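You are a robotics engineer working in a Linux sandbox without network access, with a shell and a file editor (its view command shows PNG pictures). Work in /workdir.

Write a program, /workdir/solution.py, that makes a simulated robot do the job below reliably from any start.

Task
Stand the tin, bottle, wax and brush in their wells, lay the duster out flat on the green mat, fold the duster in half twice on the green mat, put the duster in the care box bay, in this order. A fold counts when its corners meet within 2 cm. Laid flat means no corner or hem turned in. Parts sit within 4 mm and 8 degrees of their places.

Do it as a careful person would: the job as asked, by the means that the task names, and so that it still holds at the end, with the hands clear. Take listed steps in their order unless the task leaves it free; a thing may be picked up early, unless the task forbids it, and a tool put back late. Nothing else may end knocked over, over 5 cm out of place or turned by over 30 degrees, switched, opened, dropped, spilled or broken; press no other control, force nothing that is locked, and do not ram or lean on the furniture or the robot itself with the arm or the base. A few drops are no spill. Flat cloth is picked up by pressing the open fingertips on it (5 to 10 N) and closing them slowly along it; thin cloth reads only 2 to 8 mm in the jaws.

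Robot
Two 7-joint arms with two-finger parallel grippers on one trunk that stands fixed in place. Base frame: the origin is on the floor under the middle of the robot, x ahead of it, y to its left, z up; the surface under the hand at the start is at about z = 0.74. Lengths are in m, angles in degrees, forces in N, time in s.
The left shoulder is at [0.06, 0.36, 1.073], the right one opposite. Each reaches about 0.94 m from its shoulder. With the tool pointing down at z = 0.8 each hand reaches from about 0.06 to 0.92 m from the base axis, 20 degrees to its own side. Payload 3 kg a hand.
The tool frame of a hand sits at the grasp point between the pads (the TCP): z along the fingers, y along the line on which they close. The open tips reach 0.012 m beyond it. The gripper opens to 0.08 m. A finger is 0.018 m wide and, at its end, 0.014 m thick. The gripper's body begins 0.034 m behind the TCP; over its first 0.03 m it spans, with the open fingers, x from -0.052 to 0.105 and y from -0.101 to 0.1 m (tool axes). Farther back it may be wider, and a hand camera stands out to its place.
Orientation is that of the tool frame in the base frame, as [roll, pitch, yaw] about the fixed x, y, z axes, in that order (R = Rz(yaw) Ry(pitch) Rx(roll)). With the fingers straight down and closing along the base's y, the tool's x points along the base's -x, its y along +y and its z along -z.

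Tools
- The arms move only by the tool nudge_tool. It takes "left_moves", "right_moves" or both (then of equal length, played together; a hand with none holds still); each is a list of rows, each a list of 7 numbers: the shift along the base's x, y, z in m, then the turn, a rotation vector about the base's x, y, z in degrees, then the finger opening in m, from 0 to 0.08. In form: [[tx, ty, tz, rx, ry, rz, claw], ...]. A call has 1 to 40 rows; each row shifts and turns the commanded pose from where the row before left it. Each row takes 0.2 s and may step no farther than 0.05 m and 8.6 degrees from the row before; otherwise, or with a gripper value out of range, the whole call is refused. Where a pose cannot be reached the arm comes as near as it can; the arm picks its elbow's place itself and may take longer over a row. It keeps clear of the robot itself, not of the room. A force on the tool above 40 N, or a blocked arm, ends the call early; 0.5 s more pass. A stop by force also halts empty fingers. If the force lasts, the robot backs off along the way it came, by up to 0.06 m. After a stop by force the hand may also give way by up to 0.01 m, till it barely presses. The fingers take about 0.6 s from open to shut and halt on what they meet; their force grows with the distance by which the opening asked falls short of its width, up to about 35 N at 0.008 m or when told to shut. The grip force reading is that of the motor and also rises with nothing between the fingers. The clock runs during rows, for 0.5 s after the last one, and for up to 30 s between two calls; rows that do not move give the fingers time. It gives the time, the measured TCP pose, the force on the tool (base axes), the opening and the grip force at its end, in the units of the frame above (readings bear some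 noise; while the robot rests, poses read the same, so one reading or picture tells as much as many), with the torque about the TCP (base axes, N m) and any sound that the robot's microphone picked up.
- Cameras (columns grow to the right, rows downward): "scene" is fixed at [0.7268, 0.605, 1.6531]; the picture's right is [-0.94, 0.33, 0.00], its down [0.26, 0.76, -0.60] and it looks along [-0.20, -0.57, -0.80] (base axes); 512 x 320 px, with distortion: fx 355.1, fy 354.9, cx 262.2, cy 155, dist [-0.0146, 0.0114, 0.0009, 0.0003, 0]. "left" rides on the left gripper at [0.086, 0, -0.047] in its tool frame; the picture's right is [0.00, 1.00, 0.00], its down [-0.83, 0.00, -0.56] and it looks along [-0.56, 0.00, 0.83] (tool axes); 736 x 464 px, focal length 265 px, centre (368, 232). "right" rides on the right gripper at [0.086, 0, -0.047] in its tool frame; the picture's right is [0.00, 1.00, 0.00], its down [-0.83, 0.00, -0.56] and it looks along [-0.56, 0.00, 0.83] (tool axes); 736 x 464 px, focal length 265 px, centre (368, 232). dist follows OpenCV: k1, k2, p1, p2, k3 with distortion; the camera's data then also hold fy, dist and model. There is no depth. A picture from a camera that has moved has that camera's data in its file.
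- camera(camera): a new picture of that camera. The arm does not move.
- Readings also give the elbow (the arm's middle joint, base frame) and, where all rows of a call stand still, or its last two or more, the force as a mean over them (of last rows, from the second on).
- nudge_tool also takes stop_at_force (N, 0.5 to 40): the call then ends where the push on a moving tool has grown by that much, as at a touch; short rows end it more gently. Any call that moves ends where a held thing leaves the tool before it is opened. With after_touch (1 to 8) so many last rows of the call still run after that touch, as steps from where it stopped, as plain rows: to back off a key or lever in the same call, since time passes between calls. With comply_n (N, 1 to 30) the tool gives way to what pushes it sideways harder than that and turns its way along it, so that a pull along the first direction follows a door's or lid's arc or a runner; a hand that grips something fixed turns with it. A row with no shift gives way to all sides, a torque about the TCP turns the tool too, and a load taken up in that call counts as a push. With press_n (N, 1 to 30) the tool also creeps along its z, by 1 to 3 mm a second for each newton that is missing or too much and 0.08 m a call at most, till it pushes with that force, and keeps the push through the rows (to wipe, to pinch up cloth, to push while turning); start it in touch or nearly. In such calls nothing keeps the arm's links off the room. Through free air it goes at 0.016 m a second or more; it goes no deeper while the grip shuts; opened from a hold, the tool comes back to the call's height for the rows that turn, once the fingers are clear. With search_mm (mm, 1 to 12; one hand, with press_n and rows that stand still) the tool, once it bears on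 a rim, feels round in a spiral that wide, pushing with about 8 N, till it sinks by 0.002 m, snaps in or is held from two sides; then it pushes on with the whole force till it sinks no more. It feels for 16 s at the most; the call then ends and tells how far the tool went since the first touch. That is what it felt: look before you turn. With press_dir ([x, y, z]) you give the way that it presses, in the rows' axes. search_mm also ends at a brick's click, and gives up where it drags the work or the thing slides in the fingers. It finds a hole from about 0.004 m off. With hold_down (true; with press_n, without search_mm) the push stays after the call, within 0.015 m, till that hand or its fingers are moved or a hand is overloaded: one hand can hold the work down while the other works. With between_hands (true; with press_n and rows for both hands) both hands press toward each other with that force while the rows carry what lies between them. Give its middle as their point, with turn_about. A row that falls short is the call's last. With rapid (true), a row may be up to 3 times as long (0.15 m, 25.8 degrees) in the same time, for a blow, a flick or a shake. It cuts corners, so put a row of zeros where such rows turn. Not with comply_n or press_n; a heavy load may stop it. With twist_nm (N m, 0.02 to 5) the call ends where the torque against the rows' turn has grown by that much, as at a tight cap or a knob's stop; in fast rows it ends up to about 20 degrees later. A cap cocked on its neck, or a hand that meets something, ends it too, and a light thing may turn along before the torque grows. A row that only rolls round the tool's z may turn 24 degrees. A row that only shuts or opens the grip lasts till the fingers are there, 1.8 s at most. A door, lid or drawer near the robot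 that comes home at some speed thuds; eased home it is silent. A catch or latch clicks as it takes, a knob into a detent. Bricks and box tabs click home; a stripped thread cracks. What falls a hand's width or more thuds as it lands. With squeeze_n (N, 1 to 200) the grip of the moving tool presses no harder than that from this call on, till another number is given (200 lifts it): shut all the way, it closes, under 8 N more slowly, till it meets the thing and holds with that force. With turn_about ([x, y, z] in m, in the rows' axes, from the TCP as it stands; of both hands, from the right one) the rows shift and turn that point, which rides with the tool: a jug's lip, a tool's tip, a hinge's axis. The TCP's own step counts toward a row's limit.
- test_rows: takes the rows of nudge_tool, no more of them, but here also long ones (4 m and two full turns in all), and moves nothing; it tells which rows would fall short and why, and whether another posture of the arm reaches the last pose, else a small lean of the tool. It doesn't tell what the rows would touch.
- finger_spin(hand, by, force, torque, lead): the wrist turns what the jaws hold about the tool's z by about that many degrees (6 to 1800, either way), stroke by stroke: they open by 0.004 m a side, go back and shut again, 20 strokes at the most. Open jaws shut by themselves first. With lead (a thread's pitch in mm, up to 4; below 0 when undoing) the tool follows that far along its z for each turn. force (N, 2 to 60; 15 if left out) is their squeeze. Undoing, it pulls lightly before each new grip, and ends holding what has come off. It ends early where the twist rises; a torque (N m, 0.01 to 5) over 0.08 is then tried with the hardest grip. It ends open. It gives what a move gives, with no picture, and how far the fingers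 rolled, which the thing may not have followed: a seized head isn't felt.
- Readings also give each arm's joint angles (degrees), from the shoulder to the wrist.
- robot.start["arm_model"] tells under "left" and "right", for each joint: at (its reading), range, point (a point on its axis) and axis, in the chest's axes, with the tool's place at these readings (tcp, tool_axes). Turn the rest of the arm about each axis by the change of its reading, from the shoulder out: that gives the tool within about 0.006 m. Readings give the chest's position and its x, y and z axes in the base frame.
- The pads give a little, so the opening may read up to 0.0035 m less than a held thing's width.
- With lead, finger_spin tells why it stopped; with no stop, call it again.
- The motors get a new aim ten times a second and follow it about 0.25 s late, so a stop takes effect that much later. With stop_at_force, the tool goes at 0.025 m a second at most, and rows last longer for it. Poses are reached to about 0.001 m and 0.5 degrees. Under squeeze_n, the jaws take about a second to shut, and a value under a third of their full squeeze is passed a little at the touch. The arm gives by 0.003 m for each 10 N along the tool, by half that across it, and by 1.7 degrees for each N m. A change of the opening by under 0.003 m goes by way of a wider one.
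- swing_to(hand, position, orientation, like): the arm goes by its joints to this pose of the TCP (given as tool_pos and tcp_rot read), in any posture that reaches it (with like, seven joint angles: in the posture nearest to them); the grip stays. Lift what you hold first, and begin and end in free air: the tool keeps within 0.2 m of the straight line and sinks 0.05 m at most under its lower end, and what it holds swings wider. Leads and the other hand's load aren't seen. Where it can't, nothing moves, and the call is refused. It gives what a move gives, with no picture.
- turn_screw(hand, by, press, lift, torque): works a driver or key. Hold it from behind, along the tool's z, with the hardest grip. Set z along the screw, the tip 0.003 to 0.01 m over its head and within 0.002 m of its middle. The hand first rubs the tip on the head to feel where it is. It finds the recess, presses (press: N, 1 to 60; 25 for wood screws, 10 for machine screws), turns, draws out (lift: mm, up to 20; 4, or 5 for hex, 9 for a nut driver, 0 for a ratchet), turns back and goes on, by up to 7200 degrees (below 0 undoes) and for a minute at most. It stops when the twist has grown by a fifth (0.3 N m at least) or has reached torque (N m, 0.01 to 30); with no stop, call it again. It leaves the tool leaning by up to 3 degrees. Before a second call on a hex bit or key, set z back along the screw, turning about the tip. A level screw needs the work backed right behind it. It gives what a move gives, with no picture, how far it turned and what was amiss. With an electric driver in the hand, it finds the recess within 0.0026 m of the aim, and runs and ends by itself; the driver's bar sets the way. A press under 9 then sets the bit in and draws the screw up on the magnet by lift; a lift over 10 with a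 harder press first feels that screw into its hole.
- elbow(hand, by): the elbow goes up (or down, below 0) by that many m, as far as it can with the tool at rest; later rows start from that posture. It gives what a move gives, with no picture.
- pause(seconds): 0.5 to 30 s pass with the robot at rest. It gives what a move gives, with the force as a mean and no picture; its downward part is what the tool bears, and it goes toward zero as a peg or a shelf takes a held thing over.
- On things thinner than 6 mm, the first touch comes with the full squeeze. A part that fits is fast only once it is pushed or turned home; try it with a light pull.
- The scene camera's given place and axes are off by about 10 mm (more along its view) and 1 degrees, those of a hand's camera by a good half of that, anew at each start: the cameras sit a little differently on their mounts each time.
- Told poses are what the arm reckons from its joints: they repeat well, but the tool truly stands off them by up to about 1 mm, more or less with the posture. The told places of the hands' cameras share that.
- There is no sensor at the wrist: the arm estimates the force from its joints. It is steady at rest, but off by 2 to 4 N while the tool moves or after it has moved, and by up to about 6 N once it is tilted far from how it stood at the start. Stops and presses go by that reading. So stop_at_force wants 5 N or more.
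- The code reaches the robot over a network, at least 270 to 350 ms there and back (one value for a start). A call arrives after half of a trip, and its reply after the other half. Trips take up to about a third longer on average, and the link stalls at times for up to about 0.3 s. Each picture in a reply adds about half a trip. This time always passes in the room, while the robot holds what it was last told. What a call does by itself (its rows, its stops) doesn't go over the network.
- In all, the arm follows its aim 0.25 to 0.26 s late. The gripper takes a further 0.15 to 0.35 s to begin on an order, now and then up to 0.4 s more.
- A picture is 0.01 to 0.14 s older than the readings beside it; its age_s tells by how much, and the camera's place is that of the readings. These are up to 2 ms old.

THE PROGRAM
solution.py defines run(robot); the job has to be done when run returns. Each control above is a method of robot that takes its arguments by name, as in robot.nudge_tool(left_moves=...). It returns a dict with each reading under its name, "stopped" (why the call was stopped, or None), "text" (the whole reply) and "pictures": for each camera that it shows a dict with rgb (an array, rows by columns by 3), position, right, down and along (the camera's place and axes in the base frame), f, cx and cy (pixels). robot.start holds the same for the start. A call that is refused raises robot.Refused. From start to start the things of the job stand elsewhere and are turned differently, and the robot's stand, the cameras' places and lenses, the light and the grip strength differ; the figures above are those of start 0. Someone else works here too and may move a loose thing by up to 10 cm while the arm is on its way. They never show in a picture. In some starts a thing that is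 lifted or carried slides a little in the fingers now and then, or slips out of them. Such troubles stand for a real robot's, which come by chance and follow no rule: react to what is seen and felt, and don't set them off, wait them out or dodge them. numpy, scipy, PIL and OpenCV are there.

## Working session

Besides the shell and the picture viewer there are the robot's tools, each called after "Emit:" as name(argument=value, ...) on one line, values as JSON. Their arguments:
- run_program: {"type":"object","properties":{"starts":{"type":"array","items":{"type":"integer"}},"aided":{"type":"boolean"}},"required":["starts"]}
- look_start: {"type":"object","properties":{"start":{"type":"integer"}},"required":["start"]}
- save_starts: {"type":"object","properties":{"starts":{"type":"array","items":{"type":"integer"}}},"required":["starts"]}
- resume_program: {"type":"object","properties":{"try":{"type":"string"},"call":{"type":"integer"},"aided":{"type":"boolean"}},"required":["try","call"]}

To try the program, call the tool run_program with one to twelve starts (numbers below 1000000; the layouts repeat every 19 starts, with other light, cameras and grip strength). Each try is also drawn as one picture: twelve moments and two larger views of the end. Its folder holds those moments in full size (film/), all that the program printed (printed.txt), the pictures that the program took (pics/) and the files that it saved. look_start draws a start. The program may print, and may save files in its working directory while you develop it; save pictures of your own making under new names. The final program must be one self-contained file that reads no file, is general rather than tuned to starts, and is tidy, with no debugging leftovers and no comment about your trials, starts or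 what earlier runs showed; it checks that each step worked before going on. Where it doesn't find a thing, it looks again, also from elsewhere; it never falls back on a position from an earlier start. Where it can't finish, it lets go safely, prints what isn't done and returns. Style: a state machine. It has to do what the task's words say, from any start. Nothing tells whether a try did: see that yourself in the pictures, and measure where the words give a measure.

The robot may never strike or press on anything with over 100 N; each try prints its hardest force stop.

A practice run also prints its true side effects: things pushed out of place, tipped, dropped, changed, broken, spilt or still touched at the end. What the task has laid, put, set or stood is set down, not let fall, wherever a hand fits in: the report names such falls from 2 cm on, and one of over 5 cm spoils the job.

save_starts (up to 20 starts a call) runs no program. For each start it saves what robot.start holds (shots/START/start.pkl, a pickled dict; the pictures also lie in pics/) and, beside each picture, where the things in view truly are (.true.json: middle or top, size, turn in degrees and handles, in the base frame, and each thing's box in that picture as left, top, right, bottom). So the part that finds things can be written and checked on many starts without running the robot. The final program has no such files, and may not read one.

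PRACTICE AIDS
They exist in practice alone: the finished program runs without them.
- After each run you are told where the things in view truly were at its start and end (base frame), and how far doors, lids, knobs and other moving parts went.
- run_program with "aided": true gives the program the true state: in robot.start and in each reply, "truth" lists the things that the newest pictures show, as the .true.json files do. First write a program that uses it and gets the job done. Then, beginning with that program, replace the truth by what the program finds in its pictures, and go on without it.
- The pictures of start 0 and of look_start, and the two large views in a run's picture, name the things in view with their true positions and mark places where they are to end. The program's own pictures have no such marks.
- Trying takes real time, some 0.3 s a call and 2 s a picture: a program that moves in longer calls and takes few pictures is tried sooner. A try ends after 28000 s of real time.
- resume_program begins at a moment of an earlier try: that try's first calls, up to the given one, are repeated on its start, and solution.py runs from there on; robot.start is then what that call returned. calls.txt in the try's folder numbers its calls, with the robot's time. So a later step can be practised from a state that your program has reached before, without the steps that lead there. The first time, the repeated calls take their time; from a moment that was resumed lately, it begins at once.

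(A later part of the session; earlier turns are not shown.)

View /workdir/v/m.png

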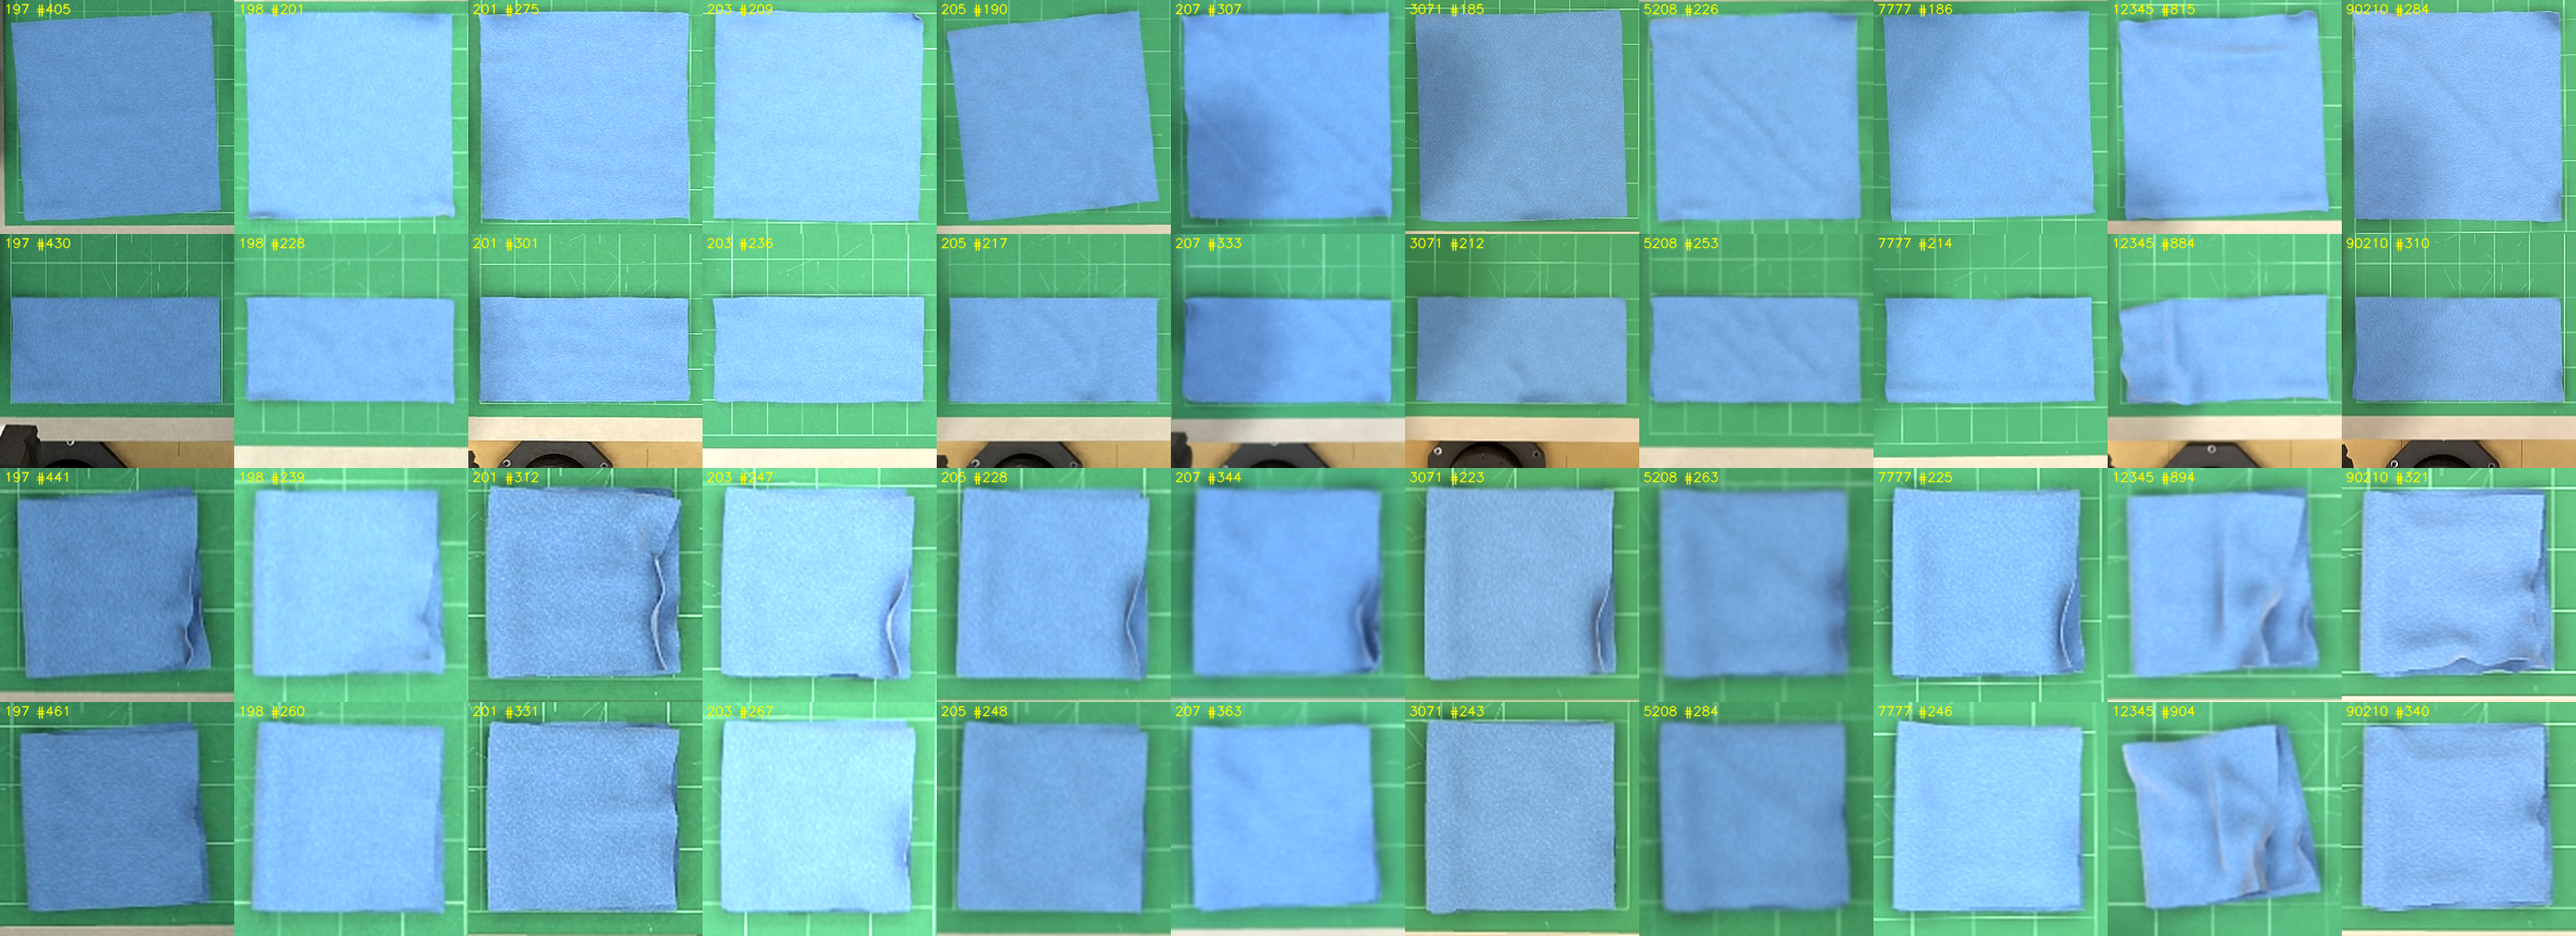

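View /workdir/v/t.png

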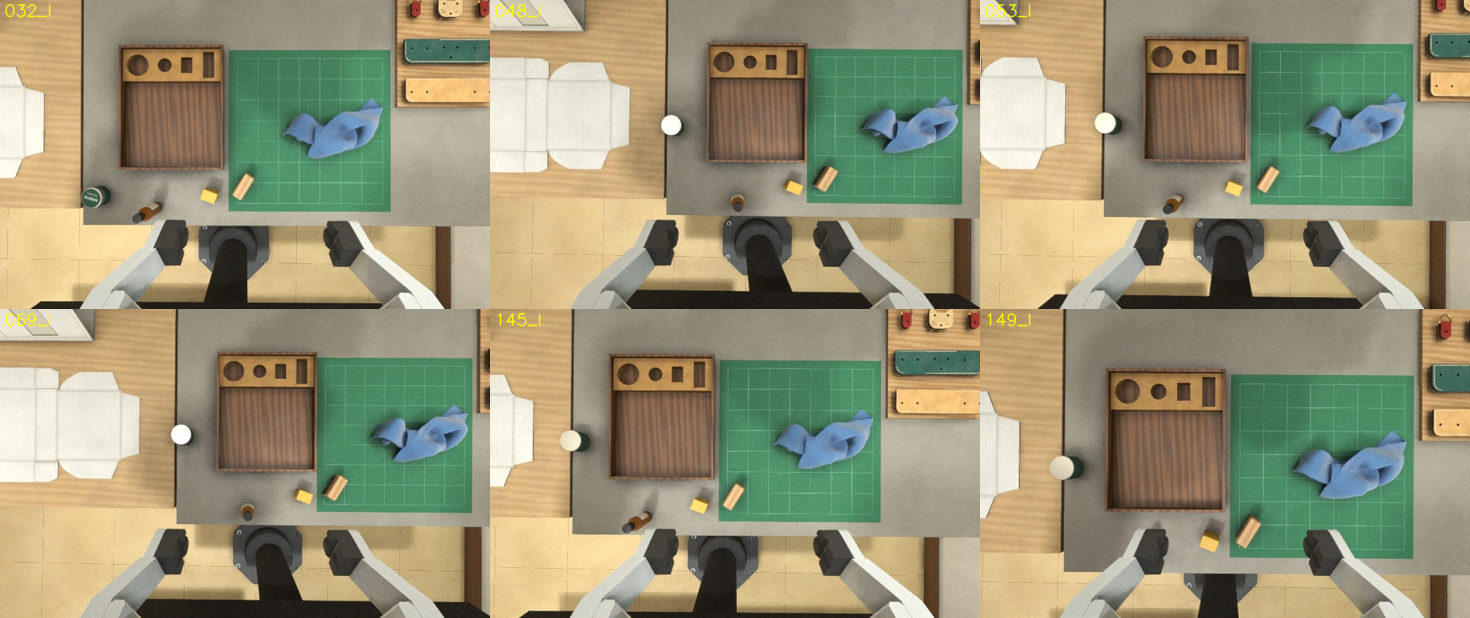

